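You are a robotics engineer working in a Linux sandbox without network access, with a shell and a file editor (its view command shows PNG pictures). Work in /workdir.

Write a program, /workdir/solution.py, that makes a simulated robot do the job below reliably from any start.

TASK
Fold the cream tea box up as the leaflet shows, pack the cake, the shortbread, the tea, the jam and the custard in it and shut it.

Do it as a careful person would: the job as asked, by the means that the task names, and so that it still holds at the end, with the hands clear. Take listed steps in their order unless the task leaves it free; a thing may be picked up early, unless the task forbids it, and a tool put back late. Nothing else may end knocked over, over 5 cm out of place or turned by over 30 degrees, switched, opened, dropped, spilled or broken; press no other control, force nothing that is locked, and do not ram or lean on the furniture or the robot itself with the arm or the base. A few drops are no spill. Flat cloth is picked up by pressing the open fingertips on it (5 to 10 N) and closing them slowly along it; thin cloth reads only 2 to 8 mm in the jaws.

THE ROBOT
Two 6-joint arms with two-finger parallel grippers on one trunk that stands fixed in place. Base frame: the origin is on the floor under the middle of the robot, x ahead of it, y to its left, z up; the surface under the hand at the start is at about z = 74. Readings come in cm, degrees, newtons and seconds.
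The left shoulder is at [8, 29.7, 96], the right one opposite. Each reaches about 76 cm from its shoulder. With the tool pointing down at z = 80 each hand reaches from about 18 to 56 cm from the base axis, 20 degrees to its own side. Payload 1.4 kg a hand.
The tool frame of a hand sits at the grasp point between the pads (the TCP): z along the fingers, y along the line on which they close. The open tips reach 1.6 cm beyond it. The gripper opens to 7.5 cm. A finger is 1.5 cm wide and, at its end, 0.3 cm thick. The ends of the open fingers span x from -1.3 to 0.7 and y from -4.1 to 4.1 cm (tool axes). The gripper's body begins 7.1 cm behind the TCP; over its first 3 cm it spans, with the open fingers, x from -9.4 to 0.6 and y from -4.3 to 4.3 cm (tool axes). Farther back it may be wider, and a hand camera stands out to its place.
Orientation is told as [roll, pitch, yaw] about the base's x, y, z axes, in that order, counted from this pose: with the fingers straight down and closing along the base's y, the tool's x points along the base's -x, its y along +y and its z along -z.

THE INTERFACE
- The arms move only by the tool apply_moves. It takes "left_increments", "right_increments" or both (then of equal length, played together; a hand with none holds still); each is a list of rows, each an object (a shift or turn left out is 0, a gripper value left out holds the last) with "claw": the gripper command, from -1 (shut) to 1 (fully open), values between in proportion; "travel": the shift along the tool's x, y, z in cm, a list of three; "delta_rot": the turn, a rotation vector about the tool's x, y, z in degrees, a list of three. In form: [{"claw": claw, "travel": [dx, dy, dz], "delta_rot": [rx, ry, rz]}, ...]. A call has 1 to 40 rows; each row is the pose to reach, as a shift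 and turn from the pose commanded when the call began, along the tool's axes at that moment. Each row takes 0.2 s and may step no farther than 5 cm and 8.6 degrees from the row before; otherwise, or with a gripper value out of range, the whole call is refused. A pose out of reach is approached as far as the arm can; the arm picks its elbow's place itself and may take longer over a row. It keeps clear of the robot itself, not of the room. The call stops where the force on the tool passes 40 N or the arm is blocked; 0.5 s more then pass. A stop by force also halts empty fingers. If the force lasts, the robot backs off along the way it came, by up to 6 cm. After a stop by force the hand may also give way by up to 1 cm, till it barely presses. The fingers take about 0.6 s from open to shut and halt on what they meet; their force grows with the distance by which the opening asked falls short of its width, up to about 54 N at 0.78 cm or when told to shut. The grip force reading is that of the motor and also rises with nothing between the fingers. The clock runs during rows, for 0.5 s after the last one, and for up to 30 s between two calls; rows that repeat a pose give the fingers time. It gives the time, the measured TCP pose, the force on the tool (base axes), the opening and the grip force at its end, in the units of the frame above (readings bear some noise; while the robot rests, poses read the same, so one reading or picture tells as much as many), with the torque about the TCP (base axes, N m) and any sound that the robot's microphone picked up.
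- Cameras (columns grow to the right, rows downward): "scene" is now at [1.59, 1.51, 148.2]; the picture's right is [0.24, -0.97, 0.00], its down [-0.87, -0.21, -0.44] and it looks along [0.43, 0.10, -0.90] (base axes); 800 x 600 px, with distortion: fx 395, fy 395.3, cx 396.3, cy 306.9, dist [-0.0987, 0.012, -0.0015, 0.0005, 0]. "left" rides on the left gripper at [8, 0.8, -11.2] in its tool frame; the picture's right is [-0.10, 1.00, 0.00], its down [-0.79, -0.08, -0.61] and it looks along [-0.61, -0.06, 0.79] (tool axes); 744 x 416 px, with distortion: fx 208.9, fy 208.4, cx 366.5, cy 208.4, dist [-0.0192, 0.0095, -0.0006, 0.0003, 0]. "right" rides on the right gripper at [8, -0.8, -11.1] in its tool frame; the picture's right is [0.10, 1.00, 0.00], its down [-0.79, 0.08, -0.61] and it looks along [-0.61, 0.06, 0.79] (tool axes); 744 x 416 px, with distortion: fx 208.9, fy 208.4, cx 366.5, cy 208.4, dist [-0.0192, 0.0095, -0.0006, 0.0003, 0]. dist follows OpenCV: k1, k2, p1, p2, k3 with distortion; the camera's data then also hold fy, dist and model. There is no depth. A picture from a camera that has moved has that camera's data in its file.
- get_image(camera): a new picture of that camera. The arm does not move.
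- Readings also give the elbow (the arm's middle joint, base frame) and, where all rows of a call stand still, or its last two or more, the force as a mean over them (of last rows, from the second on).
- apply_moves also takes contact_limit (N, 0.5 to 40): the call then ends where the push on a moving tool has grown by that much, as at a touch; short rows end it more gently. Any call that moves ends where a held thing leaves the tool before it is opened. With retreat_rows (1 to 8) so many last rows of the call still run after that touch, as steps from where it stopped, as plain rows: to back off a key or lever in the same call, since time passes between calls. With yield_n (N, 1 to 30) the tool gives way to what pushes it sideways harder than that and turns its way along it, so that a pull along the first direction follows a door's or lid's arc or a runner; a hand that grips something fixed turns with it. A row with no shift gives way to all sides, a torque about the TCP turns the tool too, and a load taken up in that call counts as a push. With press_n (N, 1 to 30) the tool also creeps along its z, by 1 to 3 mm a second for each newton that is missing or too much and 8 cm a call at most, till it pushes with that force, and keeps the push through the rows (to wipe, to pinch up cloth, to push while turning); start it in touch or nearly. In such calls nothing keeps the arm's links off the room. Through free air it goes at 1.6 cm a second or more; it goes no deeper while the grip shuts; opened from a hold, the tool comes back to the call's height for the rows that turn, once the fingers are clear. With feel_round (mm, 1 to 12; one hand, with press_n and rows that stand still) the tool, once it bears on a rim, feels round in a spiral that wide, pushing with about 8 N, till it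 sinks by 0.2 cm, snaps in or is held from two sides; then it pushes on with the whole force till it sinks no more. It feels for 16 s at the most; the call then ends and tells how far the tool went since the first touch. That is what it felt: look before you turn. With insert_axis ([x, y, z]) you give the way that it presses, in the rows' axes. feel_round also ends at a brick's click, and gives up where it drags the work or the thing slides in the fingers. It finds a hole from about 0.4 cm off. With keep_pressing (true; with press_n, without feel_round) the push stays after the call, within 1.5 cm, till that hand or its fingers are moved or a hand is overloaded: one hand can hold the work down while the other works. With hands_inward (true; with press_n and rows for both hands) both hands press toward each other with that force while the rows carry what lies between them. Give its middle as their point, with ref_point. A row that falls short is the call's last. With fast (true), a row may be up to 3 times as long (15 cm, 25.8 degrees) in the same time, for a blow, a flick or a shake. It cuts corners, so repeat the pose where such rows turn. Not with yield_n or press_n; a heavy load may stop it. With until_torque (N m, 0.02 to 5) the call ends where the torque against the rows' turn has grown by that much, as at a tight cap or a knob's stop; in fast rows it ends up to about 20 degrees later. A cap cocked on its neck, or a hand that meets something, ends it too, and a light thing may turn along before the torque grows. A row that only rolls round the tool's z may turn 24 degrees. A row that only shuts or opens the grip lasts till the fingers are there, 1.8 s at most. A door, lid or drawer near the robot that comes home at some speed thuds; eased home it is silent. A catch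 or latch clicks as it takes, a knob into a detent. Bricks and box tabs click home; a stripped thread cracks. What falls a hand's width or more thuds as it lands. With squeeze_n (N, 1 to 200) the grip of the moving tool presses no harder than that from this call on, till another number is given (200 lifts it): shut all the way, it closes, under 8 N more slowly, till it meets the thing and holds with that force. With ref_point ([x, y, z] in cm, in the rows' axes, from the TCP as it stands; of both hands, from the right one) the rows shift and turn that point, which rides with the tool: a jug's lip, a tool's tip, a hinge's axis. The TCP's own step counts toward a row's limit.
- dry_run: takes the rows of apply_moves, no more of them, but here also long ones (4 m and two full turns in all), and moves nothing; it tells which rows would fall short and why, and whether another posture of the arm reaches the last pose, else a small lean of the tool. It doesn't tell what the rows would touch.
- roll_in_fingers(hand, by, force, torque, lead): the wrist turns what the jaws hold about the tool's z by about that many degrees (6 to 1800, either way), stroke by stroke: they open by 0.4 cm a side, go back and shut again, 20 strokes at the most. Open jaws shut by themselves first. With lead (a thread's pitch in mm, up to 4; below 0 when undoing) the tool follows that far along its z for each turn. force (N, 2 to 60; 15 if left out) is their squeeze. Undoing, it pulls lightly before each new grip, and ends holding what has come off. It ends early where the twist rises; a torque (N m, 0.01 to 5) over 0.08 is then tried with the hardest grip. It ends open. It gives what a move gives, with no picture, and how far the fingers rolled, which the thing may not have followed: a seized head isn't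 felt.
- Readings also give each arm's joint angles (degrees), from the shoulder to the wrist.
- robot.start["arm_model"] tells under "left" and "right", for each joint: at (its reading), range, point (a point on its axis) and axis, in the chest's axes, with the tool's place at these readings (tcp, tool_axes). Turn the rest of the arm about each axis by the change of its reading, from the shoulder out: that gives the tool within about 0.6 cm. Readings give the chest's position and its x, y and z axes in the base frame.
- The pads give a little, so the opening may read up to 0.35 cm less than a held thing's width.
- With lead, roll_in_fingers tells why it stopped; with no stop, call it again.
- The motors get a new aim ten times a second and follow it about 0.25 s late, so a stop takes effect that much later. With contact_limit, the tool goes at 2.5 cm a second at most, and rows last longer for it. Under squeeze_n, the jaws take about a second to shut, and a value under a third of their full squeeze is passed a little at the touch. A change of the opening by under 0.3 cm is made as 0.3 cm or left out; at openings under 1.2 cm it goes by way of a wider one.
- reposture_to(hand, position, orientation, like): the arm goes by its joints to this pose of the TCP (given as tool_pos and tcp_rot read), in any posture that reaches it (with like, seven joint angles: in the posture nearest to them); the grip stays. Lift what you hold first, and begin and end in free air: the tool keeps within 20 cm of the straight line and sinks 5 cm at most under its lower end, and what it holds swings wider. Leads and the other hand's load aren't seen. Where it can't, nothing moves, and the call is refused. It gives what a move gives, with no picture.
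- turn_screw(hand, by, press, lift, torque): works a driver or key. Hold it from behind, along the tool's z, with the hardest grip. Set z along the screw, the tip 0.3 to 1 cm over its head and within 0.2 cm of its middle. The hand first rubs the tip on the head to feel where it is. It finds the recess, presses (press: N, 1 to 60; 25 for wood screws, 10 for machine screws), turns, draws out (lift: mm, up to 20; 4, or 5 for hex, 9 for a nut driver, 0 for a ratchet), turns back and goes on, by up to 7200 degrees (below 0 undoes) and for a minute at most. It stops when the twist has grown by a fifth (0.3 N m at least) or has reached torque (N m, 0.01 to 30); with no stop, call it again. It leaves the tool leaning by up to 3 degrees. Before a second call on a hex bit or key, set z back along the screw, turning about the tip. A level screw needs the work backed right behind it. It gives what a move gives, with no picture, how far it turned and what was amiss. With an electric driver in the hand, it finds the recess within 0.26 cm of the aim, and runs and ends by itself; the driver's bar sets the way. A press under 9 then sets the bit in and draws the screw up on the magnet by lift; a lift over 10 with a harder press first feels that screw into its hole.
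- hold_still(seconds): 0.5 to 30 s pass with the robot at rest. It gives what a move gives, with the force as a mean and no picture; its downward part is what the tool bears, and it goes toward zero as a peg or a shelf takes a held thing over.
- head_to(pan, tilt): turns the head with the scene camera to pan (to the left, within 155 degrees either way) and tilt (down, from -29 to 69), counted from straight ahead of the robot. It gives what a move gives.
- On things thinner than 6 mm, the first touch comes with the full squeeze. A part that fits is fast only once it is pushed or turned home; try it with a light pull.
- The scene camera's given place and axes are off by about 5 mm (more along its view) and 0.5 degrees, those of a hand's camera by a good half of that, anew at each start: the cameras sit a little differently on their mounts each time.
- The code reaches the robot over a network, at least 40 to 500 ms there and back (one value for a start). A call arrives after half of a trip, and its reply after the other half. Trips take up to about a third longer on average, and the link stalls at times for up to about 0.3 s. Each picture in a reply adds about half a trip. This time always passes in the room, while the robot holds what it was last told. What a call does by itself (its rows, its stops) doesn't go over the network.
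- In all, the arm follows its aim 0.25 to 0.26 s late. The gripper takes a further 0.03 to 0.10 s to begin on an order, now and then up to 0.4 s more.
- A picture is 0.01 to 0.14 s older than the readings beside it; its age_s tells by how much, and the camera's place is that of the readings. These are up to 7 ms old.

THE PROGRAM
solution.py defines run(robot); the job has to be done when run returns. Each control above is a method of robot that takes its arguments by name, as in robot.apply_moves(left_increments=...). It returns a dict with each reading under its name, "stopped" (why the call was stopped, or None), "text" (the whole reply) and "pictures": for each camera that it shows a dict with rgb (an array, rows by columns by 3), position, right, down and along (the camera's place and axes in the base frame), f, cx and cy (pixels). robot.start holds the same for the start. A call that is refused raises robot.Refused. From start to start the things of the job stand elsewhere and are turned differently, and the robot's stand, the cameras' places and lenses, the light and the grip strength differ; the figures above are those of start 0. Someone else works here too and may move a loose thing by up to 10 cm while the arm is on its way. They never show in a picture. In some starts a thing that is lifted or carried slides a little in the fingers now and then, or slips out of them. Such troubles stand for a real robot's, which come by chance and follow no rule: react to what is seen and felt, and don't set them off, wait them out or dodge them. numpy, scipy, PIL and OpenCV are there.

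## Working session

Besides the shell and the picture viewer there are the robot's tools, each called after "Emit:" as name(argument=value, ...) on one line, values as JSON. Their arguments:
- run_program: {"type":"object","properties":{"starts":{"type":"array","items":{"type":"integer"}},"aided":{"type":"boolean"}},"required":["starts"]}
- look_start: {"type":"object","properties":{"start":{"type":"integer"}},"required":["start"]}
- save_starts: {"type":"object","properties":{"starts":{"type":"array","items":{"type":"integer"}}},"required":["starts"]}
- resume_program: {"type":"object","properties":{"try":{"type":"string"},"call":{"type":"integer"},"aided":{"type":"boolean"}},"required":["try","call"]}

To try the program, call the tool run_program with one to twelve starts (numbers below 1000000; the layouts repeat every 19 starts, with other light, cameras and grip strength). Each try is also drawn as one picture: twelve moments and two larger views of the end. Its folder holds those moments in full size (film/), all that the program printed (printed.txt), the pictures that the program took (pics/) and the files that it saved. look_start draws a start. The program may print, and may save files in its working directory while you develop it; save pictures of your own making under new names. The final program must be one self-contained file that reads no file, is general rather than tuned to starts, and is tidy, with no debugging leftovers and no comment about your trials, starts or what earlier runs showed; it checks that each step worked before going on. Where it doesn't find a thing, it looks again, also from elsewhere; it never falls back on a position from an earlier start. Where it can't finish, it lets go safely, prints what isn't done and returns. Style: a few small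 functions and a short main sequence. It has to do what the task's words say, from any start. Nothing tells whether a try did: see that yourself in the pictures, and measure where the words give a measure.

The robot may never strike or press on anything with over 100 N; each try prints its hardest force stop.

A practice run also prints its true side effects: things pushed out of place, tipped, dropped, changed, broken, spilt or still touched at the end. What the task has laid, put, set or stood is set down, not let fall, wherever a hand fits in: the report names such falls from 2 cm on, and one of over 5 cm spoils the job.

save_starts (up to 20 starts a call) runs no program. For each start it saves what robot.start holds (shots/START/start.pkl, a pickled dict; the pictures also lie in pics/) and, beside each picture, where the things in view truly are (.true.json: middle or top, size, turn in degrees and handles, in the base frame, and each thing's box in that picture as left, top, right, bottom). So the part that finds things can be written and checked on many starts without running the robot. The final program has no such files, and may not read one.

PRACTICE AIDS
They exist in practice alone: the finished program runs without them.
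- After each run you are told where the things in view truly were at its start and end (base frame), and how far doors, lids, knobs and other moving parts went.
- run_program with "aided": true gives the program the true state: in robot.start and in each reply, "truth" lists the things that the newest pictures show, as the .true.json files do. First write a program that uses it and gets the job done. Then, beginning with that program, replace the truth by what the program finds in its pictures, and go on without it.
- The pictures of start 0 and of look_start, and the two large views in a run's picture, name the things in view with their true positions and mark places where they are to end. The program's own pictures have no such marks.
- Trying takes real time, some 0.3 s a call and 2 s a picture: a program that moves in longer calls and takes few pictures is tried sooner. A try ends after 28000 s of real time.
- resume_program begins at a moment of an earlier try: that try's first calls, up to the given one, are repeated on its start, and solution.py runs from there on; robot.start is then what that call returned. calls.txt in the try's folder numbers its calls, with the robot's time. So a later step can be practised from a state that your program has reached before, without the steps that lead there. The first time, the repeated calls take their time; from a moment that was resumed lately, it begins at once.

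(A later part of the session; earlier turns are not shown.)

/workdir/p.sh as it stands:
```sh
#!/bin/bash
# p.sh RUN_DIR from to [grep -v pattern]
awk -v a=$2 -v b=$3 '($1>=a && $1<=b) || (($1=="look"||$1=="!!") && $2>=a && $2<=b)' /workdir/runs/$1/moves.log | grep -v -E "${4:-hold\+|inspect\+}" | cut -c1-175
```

Emit:
run_program(starts=[54,57,58,59,60,61,64,65,68,75], aided=true)

```text
start 54: the program ran to its end; ended at 158 s after 88 calls; force stops 0; side effects: none; picture: runs/083_start54/film.png
truly, at the start (base frame, cm): cream tea box middle [28.1, -14.9, 74.1], turned 174.0 degrees; cake middle [54.6, 18.5, 75.2], turned 78.0 degrees; cream tea box inside top [28.1, -15.1, 74.3], turned 174.0 degrees; shortbread middle [38.5, 10.9, 75.0], turned -24.0 degrees; tea middle [22.0, 13.4, 74.9], turned -13.0 degrees; jam middle [34.5, 18.1, 75.0], turned -138.0 degrees; custard middle [32.5, 29.8, 75.2], turned 160.0 degrees; cream tea box front wall middle [29.3, -4.2, 74.1], turned to -0.0 degrees (shut 90.0, open 0.0); cream tea box wall top middle [29.6, -1.2, 74.1], turned to -0.0 degrees (shut 90.0, open 0.0); cream tea box inner wall middle [29.9, 1.7, 74.1], turned to -0.0 degrees (shut 90.0, open 0.0); cream tea box right front ear middle [17.1, -2.9, 74.1], turned to -0.0 degrees (shut 90.0, open 0.0); cream tea box right side middle [15.9, -13.6, 74.1], turned to -0.0 degrees (shut 90.0, open 0.0); cream tea box left front ear middle [41.5, -5.6, 74.1], turned to -0.0 degrees (shut 90.0, open 0.0); cream tea box left side middle [40.4, -16.3, 74.1], turned to 0.0 degrees (shut 90.0, open 0.0); cream tea box back wall middle [27.0, -25.7, 74.1], turned to -0.0 degrees (shut 90.0, open 0.0); cream tea box right back ear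 middle [14.7, -24.3, 74.1], turned to 0.0 degrees (shut 90.0, open 0.0)
truly, at the end (base frame, cm): cream tea box middle [28.1, -14.9, 74.1], turned 174.0 degrees; cake middle [54.6, 18.5, 75.2], turned 78.0 degrees; cream tea box inside top [28.1, -15.1, 74.3], turned 174.0 degrees; shortbread middle [38.5, 10.9, 75.0], turned -24.0 degrees; tea middle [19.6, 13.6, 74.9], turned -14.0 degrees; jam middle [34.5, 18.1, 75.0], turned -138.0 degrees; custard middle [32.5, 29.8, 75.2], turned 160.0 degrees; cream tea box lid flap middle [24.8, -45.7, 74.1], turned to 0.0 degrees (shut 90.0, open 0.0); cream tea box lid middle [25.8, -35.9, 74.1], turned to 0.0 degrees (shut 90.0, open 0.0); cream tea box inner wall middle [29.9, 1.7, 74.1], turned to -0.0 degrees (shut 90.0, open 0.0); cream tea box left lid wing middle [37.0, -37.5, 74.1], turned to 0.0 degrees (shut 90.0, open 0.0); cream tea box wall top middle [29.6, -1.2, 74.1], turned to -0.0 degrees (shut 90.0, open 0.0); cream tea box back wall middle [27.0, -25.7, 74.1], turned to -0.0 degrees (shut 90.0, open 0.0); cream tea box front wall middle [29.3, -4.2, 74.1], turned to -0.0 degrees (shut 90.0, open 0.0); cream tea box left back ear middle [39.2, -26.9, 74.1], turned to 0.0 degrees (shut 90.0, open 0.0); cream tea box right front ear middle [17.1, -2.9, 74.1], turned to -0.0 degrees (shut 90.0, open 0.0)
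truly, parts that move: cream tea box front wall turns from 90 (shut) to 0 (open) degrees: -0 at the start, -0 to -0 on the way, -0 at the end; cream tea box wall top turns from 90 (shut) to 0 (open) degrees: -0 at the start, -0 to -0 on the way, -0 at the end; cream tea box inner wall turns from 90 (shut) to 0 (open) degrees: -0 at the start, -0 to -0 on the way, -0 at the end; cream tea box right front ear turns from 90 (shut) to 0 (open) degrees: -0 at the start, -0 to -0 on the way, -0 at the end; cream tea box right side turns from 90 (shut) to 0 (open) degrees: -0 at the start, -0 to -0 on the way, -0 at the end; cream tea box left front ear turns from 90 (shut) to 0 (open) degrees: -0 at the start, -0 to -0 on the way, -0 at the end; cream tea box left side turns from 90 (shut) to 0 (open) degrees: 0 at the start, 0 to 0 on the way, 0 at the end; cream tea box back wall turns from 90 (shut) to 0 (open) degrees: -0 at the start, -0 to -0 on the way, -0 at the end
Stopped while trying to set the tea aside: the fingers are empty
Stopped while trying to set the tea aside: out of reach
Stopped while trying to set the tea aside: out of reach
Stopped while trying to set the tea aside: out of reach
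Stopped while trying to set the tea aside: out of reach
Stopped while trying to set the tea aside: out of reach
Gave up: could not set the tea aside. Not done: get ready, fold tray, crease lid, pack, shut

start 57: the program ran to its end; ended at 1302 s after 758 calls; force stops 0; side effects: none; picture: runs/083_start57/film.png
truly, at the start (base frame, cm): cream tea box middle [34.6, -9.9, 74.1], turned -153.0 degrees; cake middle [31.2, 29.9, 75.2], turned 89.0 degrees; cream tea box inside top [34.7, -10.1, 74.3], turned -153.0 degrees; shortbread middle [32.8, 17.8, 75.0], turned 20.0 degrees; tea middle [40.6, 28.5, 74.9], turned -159.0 degrees; jam middle [34.2, 39.2, 75.0], turned -42.0 degrees; custard middle [20.8, 15.1, 75.2], turned -172.0 degrees; cream tea box front wall middle [29.7, -0.3, 74.1], turned to -0.0 degrees (shut 90.0, open 0.0); cream tea box wall top middle [28.3, 2.4, 74.1], turned to -0.0 degrees (shut 90.0, open 0.0); cream tea box inner wall middle [27.0, 5.0, 74.1], turned to -0.0 degrees (shut 90.0, open 0.0); cream tea box right front ear middle [18.8, -6.0, 74.1], turned to -0.0 degrees (shut 90.0, open 0.0); cream tea box right side middle [23.7, -15.5, 74.1], turned to 0.0 degrees (shut 90.0, open 0.0); cream tea box left front ear middle [40.7, 5.2, 74.1], turned to -0.0 degrees (shut 90.0, open 0.0); cream tea box left side middle [45.6, -4.3, 74.1], turned to 0.0 degrees (shut 90.0, open 0.0); cream tea box back wall middle [39.6, -19.6, 74.1], turned to -0.0 degrees (shut 90.0, open 0.0); cream tea box right back ear middle [28.6, -25.1, 74.1], turned to 0.0 degrees (shut 90.0, open 0.0)
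truly, at the end (base frame, cm): cream tea box inside top [35.7, 0.1, 74.3], turned 177.0 degrees; cream tea box wall top middle [36.1, 8.2, 79.5], turned to 89.6 degrees (shut 90.0, open 0.0); cream tea box front wall middle [36.1, 8.5, 76.8], turned to 89.5 degrees (shut 90.0, open 0.0)
truly, parts that move: cream tea box front wall turns from 90 (shut) to 0 (open) degrees: -0 at the start, -0.1 to 90.6 on the way, 89.5 at the end; cream tea box wall top turns from 90 (shut) to 0 (open) degrees: -0 at the start, -0 to 98.2 on the way, 89.6 at the end; cream tea box inner wall turns from 90 (shut) to 0 (open) degrees: -0 at the start, -1.5 to 109.3 on the way, 89.6 at the end; cream tea box right front ear turns from 90 (shut) to 0 (open) degrees: -0 at the start, -28.7 to 153.9 on the way, 89.6 at the end; cream tea box right side turns from 90 (shut) to 0 (open) degrees: 0 at the start, 0 to 148.4 on the way, 89.9 at the end; cream tea box left front ear turns from 90 (shut) to 0 (open) degrees: -0 at the start, -27.8 to 163.5 on the way, 89.6 at the end; cream tea box left side turns from 90 (shut) to 0 (open) degrees: 0 at the start, 0 to 147.7 on the way, 89.6 at the end; cream tea box back wall turns from 90 (shut) to 0 (open) degrees: -0 at the start, -1.6 to 90.7 on the way, 88.3 at the end
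The box is folded, packed and shut.

start 58: the program ran to its end; ended at 1433 s after 827 calls; force stops 0; side effects: none; picture: runs/083_start58/film.png
truly, at the start (base frame, cm): cream tea box middle [33.1, -22.9, 74.1], turned 177.0 degrees; cake middle [52.2, -2.5, 75.2], turned -24.0 degrees; cream tea box inside top [33.1, -23.1, 74.3], turned 177.0 degrees; shortbread middle [36.6, 24.0, 75.0], turned -44.0 degrees; tea middle [21.9, 7.5, 74.9], turned -141.0 degrees; jam middle [31.8, 7.8, 75.0], turned -10.0 degrees; custard middle [41.8, 1.2, 75.2], turned -22.0 degrees; cream tea box front wall middle [33.6, -12.1, 74.1], turned to -0.0 degrees (shut 90.0, open 0.0); cream tea box right side middle [20.8, -22.3, 74.1], turned to 0.0 degrees (shut 90.0, open 0.0); cream tea box right front ear middle [21.3, -11.6, 74.1], turned to -0.0 degrees (shut 90.0, open 0.0); cream tea box inner wall middle [33.9, -6.2, 74.1], turned to -0.0 degrees (shut 90.0, open 0.0); cream tea box wall top middle [33.8, -9.1, 74.1], turned to -0.0 degrees (shut 90.0, open 0.0); cream tea box back wall middle [32.5, -33.7, 74.1], turned to -0.0 degrees (shut 90.0, open 0.0); cream tea box right back ear middle [20.3, -33.1, 74.1], turned to 0.0 degrees (shut 90.0, open 0.0); cream tea box left side middle [45.4, -23.5, 74.1], turned to 0.0 degrees (shut 90.0, open 0.0); cream tea box left front ear middle [45.9, -12.8, 74.1], turned to -0.0 degrees (shut 90.0, open 0.0)
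truly, at the end (base frame, cm): cream tea box middle [35.3, 1.7, 74.1], turned -180.0 degrees; cream tea box right front ear middle [28.5, 9.5, 76.8], turned to 89.6 degrees (shut 90.0, open 0.0); cream tea box wall top middle [35.2, 9.6, 79.5], turned to 90.0 degrees (shut 90.0, open 0.0); leaflet middle [63.2, -38.6, 87.3], turned -88.0 degrees; cream tea box front wall middle [35.2, 9.9, 76.8], turned to 89.5 degrees (shut 90.0, open 0.0); cream tea box lid flap middle [35.2, 8.7, 77.8], turned to 89.1 degrees (shut 90.0, open 0.0); cream tea box inner wall middle [35.2, 9.2, 76.8], turned to 89.2 degrees (shut 90.0, open 0.0)
truly, parts that move: cream tea box front wall turns from 90 (shut) to 0 (open) degrees: -0 at the start, -0.1 to 90.5 on the way, 89.5 at the end; cream tea box right side turns from 90 (shut) to 0 (open) degrees: 0 at the start, 0 to 148.9 on the way, 89.2 at the end; cream tea box right front ear turns from 90 (shut) to 0 (open) degrees: -0 at the start, -31 to 154.9 on the way, 89.6 at the end; cream tea box inner wall turns from 90 (shut) to 0 (open) degrees: -0 at the start, -0 to 108.2 on the way, 89.2 at the end; cream tea box wall top turns from 90 (shut) to 0 (open) degrees: -0 at the start, -0 to 98.2 on the way, 90 at the end; cream tea box back wall turns from 90 (shut) to 0 (open) degrees: -0 at the start, -1.6 to 90.7 on the way, 87.5 at the end; cream tea box right back ear turns from 90 (shut) to 0 (open) degrees: 0 at the start, -31.5 to 162.7 on the way, 89.4 at the end; cream tea box left side turns from 90 (shut) to 0 (open) degrees: 0 at the start, 0 to 161 on the way, 91.4 at the end
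The box is folded, packed and shut.

start 59: the program ran to its end; ended at 1526 s after 852 calls; force stops 0; side effects: none; picture: runs/083_start59/film.png
truly, at the start (base frame, cm): cream tea box middle [42.8, -23.3, 74.1], turned 172.0 degrees; cake middle [35.3, 20.6, 75.2], turned 132.0 degrees; cream tea box inside top [42.8, -23.5, 74.3], turned 172.0 degrees; shortbread middle [26.8, 9.7, 75.0], turned 113.0 degrees; tea middle [55.1, 5.8, 74.9], turned 168.0 degrees; jam middle [44.3, 3.0, 75.0], turned -103.0 degrees; custard middle [27.2, -0.9, 75.2], turned -121.0 degrees; cream tea box right side middle [30.6, -21.7, 74.1], turned to 0.0 degrees (shut 90.0, open 0.0); cream tea box right front ear middle [32.1, -11.0, 74.1], turned to -0.0 degrees (shut 90.0, open 0.0); cream tea box front wall middle [44.3, -12.5, 74.1], turned to -0.0 degrees (shut 90.0, open 0.0); cream tea box right back ear middle [29.2, -32.3, 74.1], turned to 0.0 degrees (shut 90.0, open 0.0); cream tea box back wall middle [41.4, -34.0, 74.1], turned to -0.0 degrees (shut 90.0, open 0.0); cream tea box wall top middle [44.6, -9.6, 74.1], turned to -0.0 degrees (shut 90.0, open 0.0); cream tea box inner wall middle [45.0, -6.7, 74.1], turned to -0.0 degrees (shut 90.0, open 0.0); cream tea box left side middle [55.0, -24.9, 74.1], turned to 0.0 degrees (shut 90.0, open 0.0); cream tea box left front ear middle [56.4, -14.2, 74.1], turned to -0.0 degrees (shut 90.0, open 0.0)
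truly, at the end (base frame, cm): cream tea box middle [35.6, 1.0, 74.1], turned 176.0 degrees; cream tea box wall top middle [36.1, 8.9, 79.5], turned to 90.2 degrees (shut 90.0, open 0.0); cream tea box front wall middle [36.2, 9.2, 76.8], turned to 89.5 degrees (shut 90.0, open 0.0); cream tea box lid flap middle [36.1, 8.0, 77.7], turned to 88.8 degrees (shut 90.0, open 0.0); cream tea box inner wall middle [36.1, 8.5, 76.8], turned to 89.1 degrees (shut 90.0, open 0.0)
truly, parts that move: cream tea box right side turns from 90 (shut) to 0 (open) degrees: 0 at the start, 0 to 148.9 on the way, 89.9 at the end; cream tea box right front ear turns from 90 (shut) to 0 (open) degrees: -0 at the start, -31 to 151.1 on the way, 89.6 at the end; cream tea box front wall turns from 90 (shut) to 0 (open) degrees: -0 at the start, -0.1 to 90.5 on the way, 89.5 at the end; cream tea box right back ear turns from 90 (shut) to 0 (open) degrees: 0 at the start, -31.4 to 165.1 on the way, 89.5 at the end; cream tea box back wall turns from 90 (shut) to 0 (open) degrees: -0 at the start, -1.6 to 90.7 on the way, 87.5 at the end; cream tea box wall top turns from 90 (shut) to 0 (open) degrees: -0 at the start, -0 to 98.2 on the way, 90.2 at the end; cream tea box inner wall turns from 90 (shut) to 0 (open) degrees: -0 at the start, -0.1 to 109.3 on the way, 89.1 at the end; cream tea box left side turns from 90 (shut) to 0 (open) degrees: 0 at the start, 0 to 161.1 on the way, 91.2 at the end
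Stopped while trying to set the shortbread aside: the shortbread is not where it was seen
The box is folded, packed and shut.

start 60: the program ran to its end; ended at 1529 s after 775 calls; force stops 0; side effects: none; picture: runs/083_start60/film.png
truly, at the start (base frame, cm): cream tea box middle [38.4, -22.6, 74.1], turned -161.0 degrees; cake middle [43.0, 5.7, 75.2], turned -70.0 degrees; cream tea box inside top [38.4, -22.8, 74.3], turned -161.0 degrees; shortbread middle [47.1, 22.6, 75.0], turned 122.0 degrees; tea middle [32.4, 3.3, 74.9], turned 110.0 degrees; jam middle [26.5, 11.3, 75.0], turned -34.0 degrees; custard middle [58.4, -11.4, 75.2], turned -180.0 degrees; cream tea box front wall middle [34.8, -12.4, 74.1], turned to -0.0 degrees (shut 90.0, open 0.0); cream tea box wall top middle [33.8, -9.6, 74.1], turned to -0.0 degrees (shut 90.0, open 0.0); cream tea box inner wall middle [32.8, -6.8, 74.1], turned to -0.0 degrees (shut 90.0, open 0.0); cream tea box right side middle [26.8, -26.7, 74.1], turned to 0.0 degrees (shut 90.0, open 0.0); cream tea box right front ear middle [23.2, -16.6, 74.1], turned to -0.0 degrees (shut 90.0, open 0.0); cream tea box left side middle [50.0, -18.5, 74.1], turned to 0.0 degrees (shut 90.0, open 0.0); cream tea box left front ear middle [46.4, -8.4, 74.1], turned to -0.0 degrees (shut 90.0, open 0.0); cream tea box back wall middle [42.0, -32.8, 74.1], turned to -0.0 degrees (shut 90.0, open 0.0); cream tea box right back ear middle [30.4, -36.9, 74.1], turned to 0.0 degrees (shut 90.0, open 0.0)
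truly, at the end (base frame, cm): cream tea box middle [36.4, 1.2, 74.1], turned 178.0 degrees; cream tea box wall top middle [36.6, 9.0, 79.5], turned to 90.0 degrees (shut 90.0, open 0.0); cream tea box front wall middle [36.6, 9.3, 76.8], turned to 89.5 degrees (shut 90.0, open 0.0); cream tea box lid flap middle [36.6, 8.2, 77.9], turned to 89.1 degrees (shut 90.0, open 0.0); cream tea box inner wall middle [36.6, 8.6, 76.8], turned to 89.3 degrees (shut 90.0, open 0.0)
truly, parts that move: cream tea box front wall turns from 90 (shut) to 0 (open) degrees: -0 at the start, -0.1 to 90.5 on the way, 89.5 at the end; cream tea box wall top turns from 90 (shut) to 0 (open) degrees: -0 at the start, -0 to 98.3 on the way, 90 at the end; cream tea box inner wall turns from 90 (shut) to 0 (open) degrees: -0 at the start, -0.1 to 110.7 on the way, 89.3 at the end; cream tea box right side turns from 90 (shut) to 0 (open) degrees: 0 at the start, 0 to 149.3 on the way, 90 at the end; cream tea box right front ear turns from 90 (shut) to 0 (open) degrees: -0 at the start, -32.9 to 151.1 on the way, 89.6 at the end; cream tea box left side turns from 90 (shut) to 0 (open) degrees: 0 at the start, 0 to 158.1 on the way, 91.2 at the end; cream tea box left front ear turns from 90 (shut) to 0 (open) degrees: -0 at the start, -63.4 to 161.3 on the way, 89.6 at the end; cream tea box back wall turns from 90 (shut) to 0 (open) degrees: -0 at the start, -1.4 to 90.7 on the way, 87.5 at the end
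Stopped while trying to set the jam aside: the jam is not where it was seen
The box is folded, packed and shut.

start 61: the program ran to its end; ended at 1428 s after 813 calls; force stops 1, the hardest at 40 N; side effects: none; picture: runs/083_start61/film.png
truly, at the start (base frame, cm): cream tea box middle [32.5, -9.1, 74.1], turned 147.0 degrees; cake middle [25.3, 30.5, 75.2], turned -166.0 degrees; cream tea box inside top [32.4, -9.2, 74.3], turned 147.0 degrees; shortbread middle [46.9, 20.2, 75.0], turned 110.0 degrees; tea middle [25.9, 16.0, 74.9], turned 123.0 degrees; jam middle [38.4, 17.5, 75.0], turned 0.0 degrees; custard middle [43.0, 36.0, 75.2], turned 102.0 degrees; cream tea box right front ear middle [28.1, 6.6, 74.1], turned to -0.0 degrees (shut 90.0, open 0.0); cream tea box right side middle [22.2, -2.3, 74.1], turned to 0.0 degrees (shut 90.0, open 0.0); cream tea box front wall middle [38.4, 0.0, 74.1], turned to -0.0 degrees (shut 90.0, open 0.0); cream tea box wall top middle [40.1, 2.5, 74.1], turned to -0.0 degrees (shut 90.0, open 0.0); cream tea box inner wall middle [41.7, 5.0, 74.1], turned to -0.0 degrees (shut 90.0, open 0.0); cream tea box right back ear middle [16.3, -11.4, 74.1], turned to 0.0 degrees (shut 90.0, open 0.0); cream tea box back wall middle [26.6, -18.1, 74.1], turned to -0.0 degrees (shut 90.0, open 0.0); cream tea box left front ear middle [48.7, -6.8, 74.1], turned to -0.0 degrees (shut 90.0, open 0.0); cream tea box left side middle [42.8, -15.8, 74.1], turned to 0.0 degrees (shut 90.0, open 0.0)
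truly, at the end (base frame, cm): cream tea box inside top [35.7, 1.1, 74.3], turned 176.0 degrees; cream tea box wall top middle [36.3, 9.1, 79.5], turned to 88.8 degrees (shut 90.0, open 0.0); cream tea box front wall middle [36.3, 9.5, 76.8], turned to 89.5 degrees (shut 90.0, open 0.0); cream tea box inner wall middle [36.3, 8.8, 76.9], turned to 90.4 degrees (shut 90.0, open 0.0); cream tea box lid flap middle [36.2, 8.3, 76.6], turned to 85.1 degrees (shut 90.0, open 0.0)
truly, parts that move: cream tea box right front ear turns from 90 (shut) to 0 (open) degrees: -0 at the start, -35.4 to 149.1 on the way, 89.6 at the end; cream tea box right side turns from 90 (shut) to 0 (open) degrees: 0 at the start, 0 to 149.9 on the way, 89.9 at the end; cream tea box front wall turns from 90 (shut) to 0 (open) degrees: -0 at the start, -0.1 to 90.5 on the way, 89.5 at the end; cream tea box wall top turns from 90 (shut) to 0 (open) degrees: -0 at the start, -0 to 98.2 on the way, 88.8 at the end; cream tea box inner wall turns from 90 (shut) to 0 (open) degrees: -0 at the start, -0.9 to 109.5 on the way, 90.4 at the end; cream tea box right back ear turns from 90 (shut) to 0 (open) degrees: 0 at the start, -35.8 to 164.8 on the way, 89.5 at the end; cream tea box back wall turns from 90 (shut) to 0 (open) degrees: -0 at the start, -1.4 to 90.7 on the way, 87.8 at the end; cream tea box left front ear turns from 90 (shut) to 0 (open) degrees: -0 at the start, -72.1 to 160.5 on the way, 89.6 at the end
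Stopped while trying to fold the right side: stopped in row 10 (right hand): the force on the tool passed its limit at 40 N (the readings are from after the stop); the commanded pose is now the measured one
The box is folded, packed and shut.

start 64: the program ran to its end; ended at 1443 s after 771 calls; force stops 0; side effects: none; picture: runs/083_start64/film.png
truly, at the start (base frame, cm): cream tea box middle [48.2, -12.0, 74.1], turned 176.0 degrees; cake middle [52.2, 27.4, 75.2], turned 39.0 degrees; cream tea box inside top [48.2, -12.2, 74.3], turned 176.0 degrees; shortbread middle [61.7, 10.5, 75.0], turned 109.0 degrees; tea middle [34.5, 14.9, 74.9], turned 125.0 degrees; jam middle [43.3, 13.2, 75.0], turned 170.0 degrees; custard middle [32.3, 23.3, 75.2], turned 76.0 degrees; cream tea box right side middle [35.9, -11.1, 74.1], turned to 0.0 degrees (shut 90.0, open 0.0); cream tea box right back ear middle [35.1, -21.8, 74.1], turned to 0.0 degrees (shut 90.0, open 0.0); cream tea box right front ear middle [36.7, -0.4, 74.1], turned to -0.0 degrees (shut 90.0, open 0.0); cream tea box back wall middle [47.4, -22.8, 74.1], turned to -0.0 degrees (shut 90.0, open 0.0); cream tea box front wall middle [49.0, -1.2, 74.1], turned to -0.0 degrees (shut 90.0, open 0.0); cream tea box right lid wing middle [35.4, -32.6, 74.1], turned to 0.0 degrees (shut 90.0, open 0.0); cream tea box wall top middle [49.2, 1.8, 74.1], turned to -0.0 degrees (shut 90.0, open 0.0); cream tea box inner wall middle [49.4, 4.7, 74.1], turned to -0.0 degrees (shut 90.0, open 0.0); cream tea box lid middle [46.6, -33.1, 74.1], turned to 0.0 degrees (shut 90.0, open 0.0)
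truly, at the end (base frame, cm): cream tea box middle [36.5, 1.1, 74.1], turned 179.0 degrees; cream tea box wall top middle [36.7, 9.0, 79.5], turned to 89.3 degrees (shut 90.0, open 0.0); cream tea box front wall middle [36.7, 9.3, 76.8], turned to 89.5 degrees (shut 90.0, open 0.0)
truly, parts that move: cream tea box right side turns from 90 (shut) to 0 (open) degrees: 0 at the start, 0 to 148.7 on the way, 89.4 at the end; cream tea box right back ear turns from 90 (shut) to 0 (open) degrees: 0 at the start, -30.7 to 164.2 on the way, 89.5 at the end; cream tea box right front ear turns from 90 (shut) to 0 (open) degrees: -0 at the start, -30.3 to 154.2 on the way, 89.6 at the end; cream tea box back wall turns from 90 (shut) to 0 (open) degrees: -0 at the start, -1.6 to 90.7 on the way, 87.5 at the end; cream tea box front wall turns from 90 (shut) to 0 (open) degrees: -0 at the start, -0.1 to 90.5 on the way, 89.5 at the end; cream tea box right lid wing turns from 90 (shut) to 0 (open) degrees: 0 at the start, 0 to 162 on the way, 96.3 at the end; cream tea box wall top turns from 90 (shut) to 0 (open) degrees: -0 at the start, -0 to 98.4 on the way, 89.3 at the end; cream tea box inner wall turns from 90 (shut) to 0 (open) degrees: -0 at the start, -1.3 to 108.8 on the way, 90 at the end
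Stopped while trying to pack the cake: the cake is not where it was seen
The box is folded, packed and shut.

start 65: the program ran to its end; ended at 1478 s after 769 calls; force stops 0; side effects: none; picture: runs/083_start65/film.png
truly, at the start (base frame, cm): cream tea box middle [34.8, -15.5, 74.1], turned -175.0 degrees; cake middle [54.5, 5.1, 75.2], turned 113.0 degrees; cream tea box inside top [34.9, -15.7, 74.3], turned -175.0 degrees; shortbread middle [42.8, 29.9, 75.0], turned 24.0 degrees; tea middle [54.8, 31.1, 74.9], turned 157.0 degrees; jam middle [39.7, 21.8, 75.0], turned 95.0 degrees; custard middle [35.4, 13.8, 75.2], turned 66.0 degrees; cream tea box front wall middle [33.8, -4.8, 74.1], turned to -0.0 degrees (shut 90.0, open 0.0); cream tea box wall top middle [33.6, -1.8, 74.1], turned to -0.0 degrees (shut 90.0, open 0.0); cream tea box right side middle [22.6, -16.7, 74.1], turned to -0.0 degrees (shut 90.0, open 0.0); cream tea box right front ear middle [21.6, -6.0, 74.1], turned to -0.0 degrees (shut 90.0, open 0.0); cream tea box inner wall middle [33.3, 1.1, 74.1], turned to -0.0 degrees (shut 90.0, open 0.0); cream tea box left side middle [47.1, -14.4, 74.1], turned to 0.0 degrees (shut 90.0, open 0.0); cream tea box left front ear middle [46.1, -3.7, 74.1], turned to -0.0 degrees (shut 90.0, open 0.0); cream tea box back wall middle [35.8, -26.3, 74.1], turned to -0.0 degrees (shut 90.0, open 0.0); cream tea box right back ear middle [23.6, -27.4, 74.1], turned to 0.0 degrees (shut 90.0, open 0.0)
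truly, at the end (base frame, cm): cream tea box middle [37.5, 2.2, 74.1], turned 179.0 degrees; cream tea box right front ear middle [30.9, 10.1, 76.8], turned to 89.6 degrees (shut 90.0, open 0.0); cream tea box wall top middle [37.7, 10.0, 79.5], turned to 89.0 degrees (shut 90.0, open 0.0); cream tea box front wall middle [37.7, 10.4, 76.8], turned to 89.5 degrees (shut 90.0, open 0.0); cream tea box lid flap middle [37.7, 9.2, 77.8], turned to 89.1 degrees (shut 90.0, open 0.0); cream tea box inner wall middle [37.7, 9.6, 76.9], turned to 90.2 degrees (shut 90.0, open 0.0)
truly, parts that move: cream tea box front wall turns from 90 (shut) to 0 (open) degrees: -0 at the start, -0.1 to 90.6 on the way, 89.5 at the end; cream tea box wall top turns from 90 (shut) to 0 (open) degrees: -0 at the start, -0 to 98.3 on the way, 89 at the end; cream tea box right side turns from 90 (shut) to 0 (open) degrees: -0 at the start, -0 to 149.8 on the way, 89.4 at the end; cream tea box right front ear turns from 90 (shut) to 0 (open) degrees: -0 at the start, -34.8 to 153.1 on the way, 89.6 at the end; cream tea box inner wall turns from 90 (shut) to 0 (open) degrees: -0 at the start, -1.3 to 108.4 on the way, 90.2 at the end; cream tea box left side turns from 90 (shut) to 0 (open) degrees: 0 at the start, 0 to 148.3 on the way, 89.1 at the end; cream tea box left front ear turns from 90 (shut) to 0 (open) degrees: -0 at the start, -28.4 to 163.8 on the way, 89.6 at the end; cream tea box back wall turns from 90 (shut) to 0 (open) degrees: -0 at the start, -1.7 to 90.7 on the way, 87.5 at the end
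The box is folded, packed and shut.

start 68: the program ran to its end; ended at 1700 s after 856 calls; force stops 0; side effects: tb cake broken; picture: runs/083_start68/film.png
truly, at the start (base frame, cm): cream tea box middle [40.7, -27.3, 74.1], turned 164.0 degrees; cake middle [35.2, 6.7, 75.2], turned 151.0 degrees; cream tea box inside top [40.6, -27.4, 74.3], turned 164.0 degrees; shortbread middle [56.6, 3.1, 75.0], turned 117.0 degrees; tea middle [30.9, -2.9, 74.9], turned -91.0 degrees; jam middle [40.1, 17.2, 75.0], turned 150.0 degrees; custard middle [49.4, 2.5, 75.2], turned 7.0 degrees; cream tea box right front ear middle [31.8, -13.6, 74.1], turned to -0.0 degrees (shut 90.0, open 0.0); cream tea box right side middle [28.8, -23.9, 74.1], turned to 0.0 degrees (shut 90.0, open 0.0); cream tea box front wall middle [43.7, -16.9, 74.1], turned to -0.0 degrees (shut 90.0, open 0.0); cream tea box wall top middle [44.5, -14.0, 74.1], turned to -0.0 degrees (shut 90.0, open 0.0); cream tea box inner wall middle [45.3, -11.2, 74.1], turned to -0.0 degrees (shut 90.0, open 0.0); cream tea box right back ear middle [25.9, -34.2, 74.1], turned to 0.0 degrees (shut 90.0, open 0.0); cream tea box back wall middle [37.7, -37.7, 74.1], turned to -0.0 degrees (shut 90.0, open 0.0); cream tea box left front ear middle [55.5, -20.3, 74.1], turned to -0.0 degrees (shut 90.0, open 0.0); cream tea box left side middle [52.5, -30.7, 74.1], turned to 0.0 degrees (shut 90.0, open 0.0)
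truly, at the end (base frame, cm): cream tea box middle [36.1, 1.1, 74.1], turned 179.0 degrees; cream tea box wall top middle [36.3, 9.0, 79.5], turned to 89.9 degrees (shut 90.0, open 0.0); cream tea box front wall middle [36.3, 9.3, 76.8], turned to 89.5 degrees (shut 90.0, open 0.0); cream tea box lid flap middle [36.2, 8.1, 77.9], turned to 89.2 degrees (shut 90.0, open 0.0); cream tea box inner wall middle [36.2, 8.6, 76.8], turned to 89.3 degrees (shut 90.0, open 0.0)
truly, parts that move: cream tea box right front ear turns from 90 (shut) to 0 (open) degrees: -0 at the start, -40 to 155.2 on the way, 89.6 at the end; cream tea box right side turns from 90 (shut) to 0 (open) degrees: 0 at the start, 0 to 151.1 on the way, 90.4 at the end; cream tea box front wall turns from 90 (shut) to 0 (open) degrees: -0 at the start, -0.1 to 90.6 on the way, 89.5 at the end; cream tea box wall top turns from 90 (shut) to 0 (open) degrees: -0 at the start, -0 to 98.5 on the way, 89.9 at the end; cream tea box inner wall turns from 90 (shut) to 0 (open) degrees: -0 at the start, -0 to 110.1 on the way, 89.3 at the end; cream tea box right back ear turns from 90 (shut) to 0 (open) degrees: 0 at the start, -40.4 to 163 on the way, 90 at the end; cream tea box back wall turns from 90 (shut) to 0 (open) degrees: -0 at the start, -1.5 to 90.7 on the way, 87.5 at the end; cream tea box left front ear turns from 90 (shut) to 0 (open) degrees: -0 at the start, -72.8 to 160.3 on the way, 89.6 at the end
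Stopped while trying to set the cake aside: the fingers are empty
The box is folded, packed and shut.

start 75: the program ran to its end; ended at 1606 s after 788 calls; force stops 1, the hardest at 40 N; side effects: none; picture: runs/083_start75/film.png
truly, at the start (base frame, cm): cream tea box middle [45.8, -19.4, 74.1], turned -174.0 degrees; cake middle [56.4, 13.9, 75.2], turned 160.0 degrees; cream tea box inside top [45.8, -19.5, 74.3], turned -174.0 degrees; shortbread middle [34.6, 22.5, 75.0], turned 28.0 degrees; tea middle [47.9, 10.2, 74.9], turned -163.0 degrees; jam middle [47.2, 28.4, 75.0], turned 112.0 degrees; custard middle [35.6, 12.2, 75.2], turned -70.0 degrees; cream tea box right front ear middle [32.5, -10.0, 74.1], turned to -0.0 degrees (shut 90.0, open 0.0); cream tea box right side middle [33.6, -20.7, 74.1], turned to 0.0 degrees (shut 90.0, open 0.0); cream tea box inner wall middle [44.1, -2.7, 74.1], turned to -0.0 degrees (shut 90.0, open 0.0); cream tea box wall top middle [44.4, -5.6, 74.1], turned to -0.0 degrees (shut 90.0, open 0.0); cream tea box front wall middle [44.7, -8.6, 74.1], turned to -0.0 degrees (shut 90.0, open 0.0); cream tea box right back ear middle [34.7, -31.4, 74.1], turned to 0.0 degrees (shut 90.0, open 0.0); cream tea box left front ear middle [56.9, -7.4, 74.1], turned to -0.0 degrees (shut 90.0, open 0.0); cream tea box back wall middle [46.9, -30.1, 74.1], turned to -0.0 degrees (shut 90.0, open 0.0); cream tea box left side middle [58.1, -18.1, 74.1], turned to 0.0 degrees (shut 90.0, open 0.0)
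truly, at the end (base frame, cm): cream tea box middle [35.8, 1.7, 74.1], turned 180.0 degrees; cream tea box wall top middle [35.8, 9.5, 79.5], turned to 89.6 degrees (shut 90.0, open 0.0); cream tea box front wall middle [35.8, 9.8, 76.8], turned to 89.5 degrees (shut 90.0, open 0.0)
truly, parts that move: cream tea box right front ear turns from 90 (shut) to 0 (open) degrees: -0 at the start, -30.9 to 151.8 on the way, 89.6 at the end; cream tea box right side turns from 90 (shut) to 0 (open) degrees: 0 at the start, 0 to 148.9 on the way, 89.8 at the end; cream tea box inner wall turns from 90 (shut) to 0 (open) degrees: -0 at the start, -0 to 109.5 on the way, 89.6 at the end; cream tea box wall top turns from 90 (shut) to 0 (open) degrees: -0 at the start, -0 to 97.8 on the way, 89.6 at the end; cream tea box front wall turns from 90 (shut) to 0 (open) degrees: -0 at the start, -0.1 to 90.5 on the way, 89.5 at the end; cream tea box right back ear turns from 90 (shut) to 0 (open) degrees: 0 at the start, -31.4 to 164.2 on the way, 89.5 at the end; cream tea box left front ear turns from 90 (shut) to 0 (open) degrees: -0 at the start, -26.6 to 158 on the way, 89.6 at the end; cream tea box back wall turns from 90 (shut) to 0 (open) degrees: -0 at the start, -2.2 to 90.8 on the way, 87.5 at the end
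Stopped while trying to set the custard aside: the fingers are empty
Stopped while trying to lift the front edge: stopped in row 10 (left hand): the force on the tool passed its limit at 40 N (the readings are from after the stop); the commanded pose is now the measured one
The box is folded, packed and shut.
```

```bash
cd /workdir; ./p.sh 083_start54 23 52 | cut -c1-175; echo; awk '/set the cake aside/{f=1} f&&/^#/&&!/cake/{exit} f' runs/083_start68/moves.log | grep -v "close_look\|let_go.* r " | cut -c1-175; echo; awk '/pack cake/{f=1} f&&/^#/&&!/cake/{exit} f' runs/083_start68/moves.log | grep -v "close_look" | sed 's/ tips.* F / F /' | cut -c1-140
```

```text
27 close_look+5 l aim [-9. 27.1 6.6] tips [-5.1 26.5 5.5] [-12.2 27.5 7.7] F [3. 1. -2.] w 7.5 0.1 |
28 close_look+5 l aim [-9. 27.1 6.6] tips [-5.3 26.5 5.5] [-12.4 27.4 7.8] F [3. 0. -0.] w 7.5 0.1 |
29 close_look+5 l aim [-9. 27.1 6.6] tips [-5.8 26.7 5.4] [-12.8 27.6 7.8] F [-1. 1. 1.] w 7.5 0.1 |
30 close_look+5 l aim [-9. 27.1 6.6] tips [-5.5 26.7 5.4] [-12.6 27.6 7.7] F [-0. 0. 2.] w 7.5 0.1 |
33 pick+8 l aim [-9.5 26.8 2.9] tips [-6.8 26.5 1.8] [-12.6 27.2 4.1] F [-0. 1. 1.] w 6.29 0.0 |
34 pick+8 l aim [-9.5 26.8 1.4] tips [-6.9 26.5 0.3] [-12.7 27.2 2.6] F [1. 3. 6.] w 6.29 0.1 |
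35 pick+12 l aim [-9.5 26.8 1.4] tips [-9. 26.1 1.9] F [4. 1. 8.] w 0.07 5.2 | tea [20. 13.6 74.9] 
36 let_go+7 l aim [-9.5 26.8 12.] tips [-8.5 26.2 11.9] [-9.9 26.4 12.4] F [-0. 1. -3.] w 1.54 0.1 | tea [19.6 13.6 74.9] 
37 let_go+7 r aim [-2. -33.4 24.] tips [-2.6 -30. 24.4] [-1.8 -37.4 24.5] F [-0. 0. -2.] w 7.5 0.1 |
 !! 42 close_look+5 left hand out of reach: row 14 (row 14: the arm would meet the robot's body; short by 1.8 cm and 8.0 degrees)
43 let_go+7 l aim [-10.2 29.5 12.] tips [-6.8 29.8 10.5] [-13.8 29.4 13.1] F [-0. 1. -2.] w 7.48 0.0 |
44 let_go+7 r aim [-2.1 -33.7 24.5] tips [-2.6 -30. 24.5] [-1.7 -37.4 24.6] F [-0. 0. -1.] w 7.5 0.1 |
45 park+2 l aim [-10.2 29.5 18.] tips [-6.5 29.6 16.5] [-13.5 29.3 19.1] F [-0. -0. -2.] w 7.48 0.1 |
 !! 51 close_look+5 left hand out of reach: row 14 (row 14: the arm would meet the robot's body; short by 1.6 cm and 7.0 degrees)
52 let_go+7 l aim [-10.3 29.3 12.] tips [-6.7 29.3 10.4] [-13.7 29.2 13.1] F [-1. 1. -2.] w 7.48 0.0 |

#5 set the cake aside c43 t82
51 pick+8 l aim [-15.1 31.1 1.9] tips [-13.7 34.8 2.4] [-16.1 27.6 2.4] F [-0. -1. 1.] w 7.51 0.1 |
52 pick+8 l aim [-15.1 31.1 0.4] tips [-13.9 34.7 0.4] [-16.3 27.6 0.4] F [1. -1. 2.] w 7.51 0.2 |
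53 pick+12 l aim [-15.1 31.1 0.4] tips [-14.4 32.9 0.3] [-15.6 29.2 0.3] F [-4. 1. 4.] w 3.96 3.5 |
 !! 54 put+12 stopped in row 2 (left hand): the held thing left the tool
55 put+12 l aim [-15.1 31.1 4.1] tips [-15.1 31.1 4.3] F [1. -0. -1.] w 0.0 21.9 |
>> Stopped while trying to set the cake aside: the fingers are empty
56 let_go+7 l aim [-15.1 31.1 12.] tips [-14.8 31.8 11.7] [-15.2 30.4 11.7] F [0. 0. -2.] w 1.52 0.0 |
58 park+2 l aim [-15.1 31.1 18.] tips [-14.5 31.7 17.7] [-14.9 30.3 17.7] F [-0. -0. -3.] w 1.52 0.3 |
66 pick+8 l aim [-14.9 31.2 1.9] tips [-13.7 34.8 2.2] [-16.1 27.6 2.2] F [-0. 0. 1.] w 7.51 0.0 |
67 pick+8 l aim [-14.9 31.2 0.4] tips [-13.8 34.8 0.5] [-16.2 27.7 0.6] F [-1. -0. 2.] w 7.51 0.0 |
 !! 68 pick+12 heard: crack
68 pick+12 l aim [-14.9 31.2 0.4] tips [-14.5 33. 0.2] [-15.6 29.6 0.2] F [0. -0. 3.] w 3.55 6.5 |
69 put+12 l aim [-14.9 31.2 4.] tips [-13.9 32.7 4.1] [-15. 29.4 4.1] F [-0. 1. -2.] w 3.55 6.1 | cak [35.9 6.3 79.] tilt1
71 put+14 l aim [-17.5 54.6 4.] tips [-18. 56.2 4.2] [-17. 52.8 4.2] F [4. 1. -2.] w 3.55 6.9 | cak [39.7 30. 79.1] tilt1
72 put+20 l aim [-17.5 54.6 3.4] tips [-18. 56.2 3.7] [-17. 52.8 3.7] F [-2. 0. 1.] w 3.55 6.2 | cak [39.9 30. 78.7] tilt1
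73 put+20 l aim [-17.5 54.6 2.] tips [-18. 56.4 2.] [-17. 53. 2.] F [1. -0. 2.] w 3.55 5.6 | cak [40. 30. 77.1] 
74 put+20 l aim [-17.5 54.6 0.9] tips [-18.2 56.3 1.] [-17.2 52.9 1.] F [0. 0. 1.] w 3.55 6.1 | cak [39.7 30.1 76.] 
75 put+20 l aim [-17.5 54.6 0.1] tips [-18. 56.3 0.2] [-17. 52.9 0.2] F [0. -0. 3.] w 3.55 7.2 | cak [39.9 30. 75.2] 
76 put+26 l aim [-17.5 54.6 0.2] tips [-18. 56.7 0.2] [-16.7 52.4 0.2] F [0. 0. 0.] w 4.48 0.0 |
77 put+27 l aim [-17.5 54.6 5.] tips [-18. 56.7 4.8] [-16.7 52.4 4.8] F [-0. -1. -2.] w 4.48 0.2 |

#34 pack cake c684 t1403
 look 689 0.76 [36.1 0.6 -1.] err [-0.5 -0.2 -1.1]
695 pick+7 l aim [2.7 29.4 4.] F [5. 0. -1.] w 7.47 0.0 |
696 pick+7 l aim [2.7 29.4 4.] F [-1. 0. -3.] w 7.47 0.0 |
697 pick+8 l aim [2.7 29.4 1.9] F [0. -1. 2.] w 7.47 0.0 |
698 pick+8 l aim [2.7 29.4 0.4] F [0. -1. 3.] w 7.47 0.0 |
699 pick+12 l aim [2.7 29.4 0.4] F [-0. -1. 4.] w 3.59 4.7 |
700 put+12 l aim [2.7 29.4 6.8] F [-1. -1. -2.] w 3.59 4.6 | cak [40.2 29.8 81.4] tilt1
702 put+14 l aim [3.7 12.5 6.8] F [4. -2. 0.] w 3.59 4.4 | cak [40.3 12.9 81.6] tilt1
703 put+17 l aim [3.7 -3.3 6.8] F [-8. 5. -1.] w 3.59 4.7 | cak [40.2 -2.8 81.6] tilt1
704 put+20 l aim [3.7 -3.3 3.8] F [0. 0. 1.] w 3.59 4.6 | cak [39.6 -2.4 78.6] tilt2
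705 put+20 l aim [3.7 -3.3 2.4] F [0. -0. 1.] w 3.59 5.0 | cak [39.9 -2.7 77.3] tilt1
706 put+20 l aim [3.7 -3.3 1.3] F [1. 0. 2.] w 3.59 4.4 | cak [39.9 -2.7 76.] tilt1
707 put+20 l aim [3.7 -3.3 0.5] F [-1. -0. 4.] w 3.59 5.0 | cak [39.9 -2.7 75.5] 
708 put+26 l aim [3.7 -3.3 0.6] F [0. 0. 1.] w 4.48 0.0 |
709 put+27 l aim [3.7 -3.3 7.8] F [-1. 1. -3.] w 4.48 0.0 |
```

```bash
cd /workdir; ls; wc -l src/*.py
```

```text
an1.py
an2.py
an3.py
an4.py
an5.py
an6.py
build.py
col.py
dv.py
e1.py
e2.py
ed.py
ex
fake.py
flat.py
geo0.py
kin.py
lib0.py
lib1.py
lib2.py
lib3.py
m.py
ov.py
p.sh
pics
pr.sh
runs
s.py
sheet.py
shots
solution.py
src
src_old7
src_old77
src_old79
src_old82
start0
t1.py
t10.py
t11.py
t12.py
t13.py
t14.py
t15.py
t16.py
t17.py
t18.py
t19.py
t2.py
t20.py
t21.py
t22.py
t23.py
t24.py
t25.py
t26.py
t27.py
t28.py
t29.py
t3.py
t30.py
t31.py
t32.py
t33.py
t34.py
t35.py
t36.py
t4.py
t5.py
t6.py
t7.py
t8.py
t9.py
tips0.py
track.log
truth
v
   219 src/a_geo.py
   509 src/b_see.py
   245 src/c_move.py
   450 src/d_prep.py
    28 src/dbg.py
   139 src/dev.py
   368 src/e_fold.py
   100 src/f_pack.py
    16 src/g_main.py
  2074 total
```

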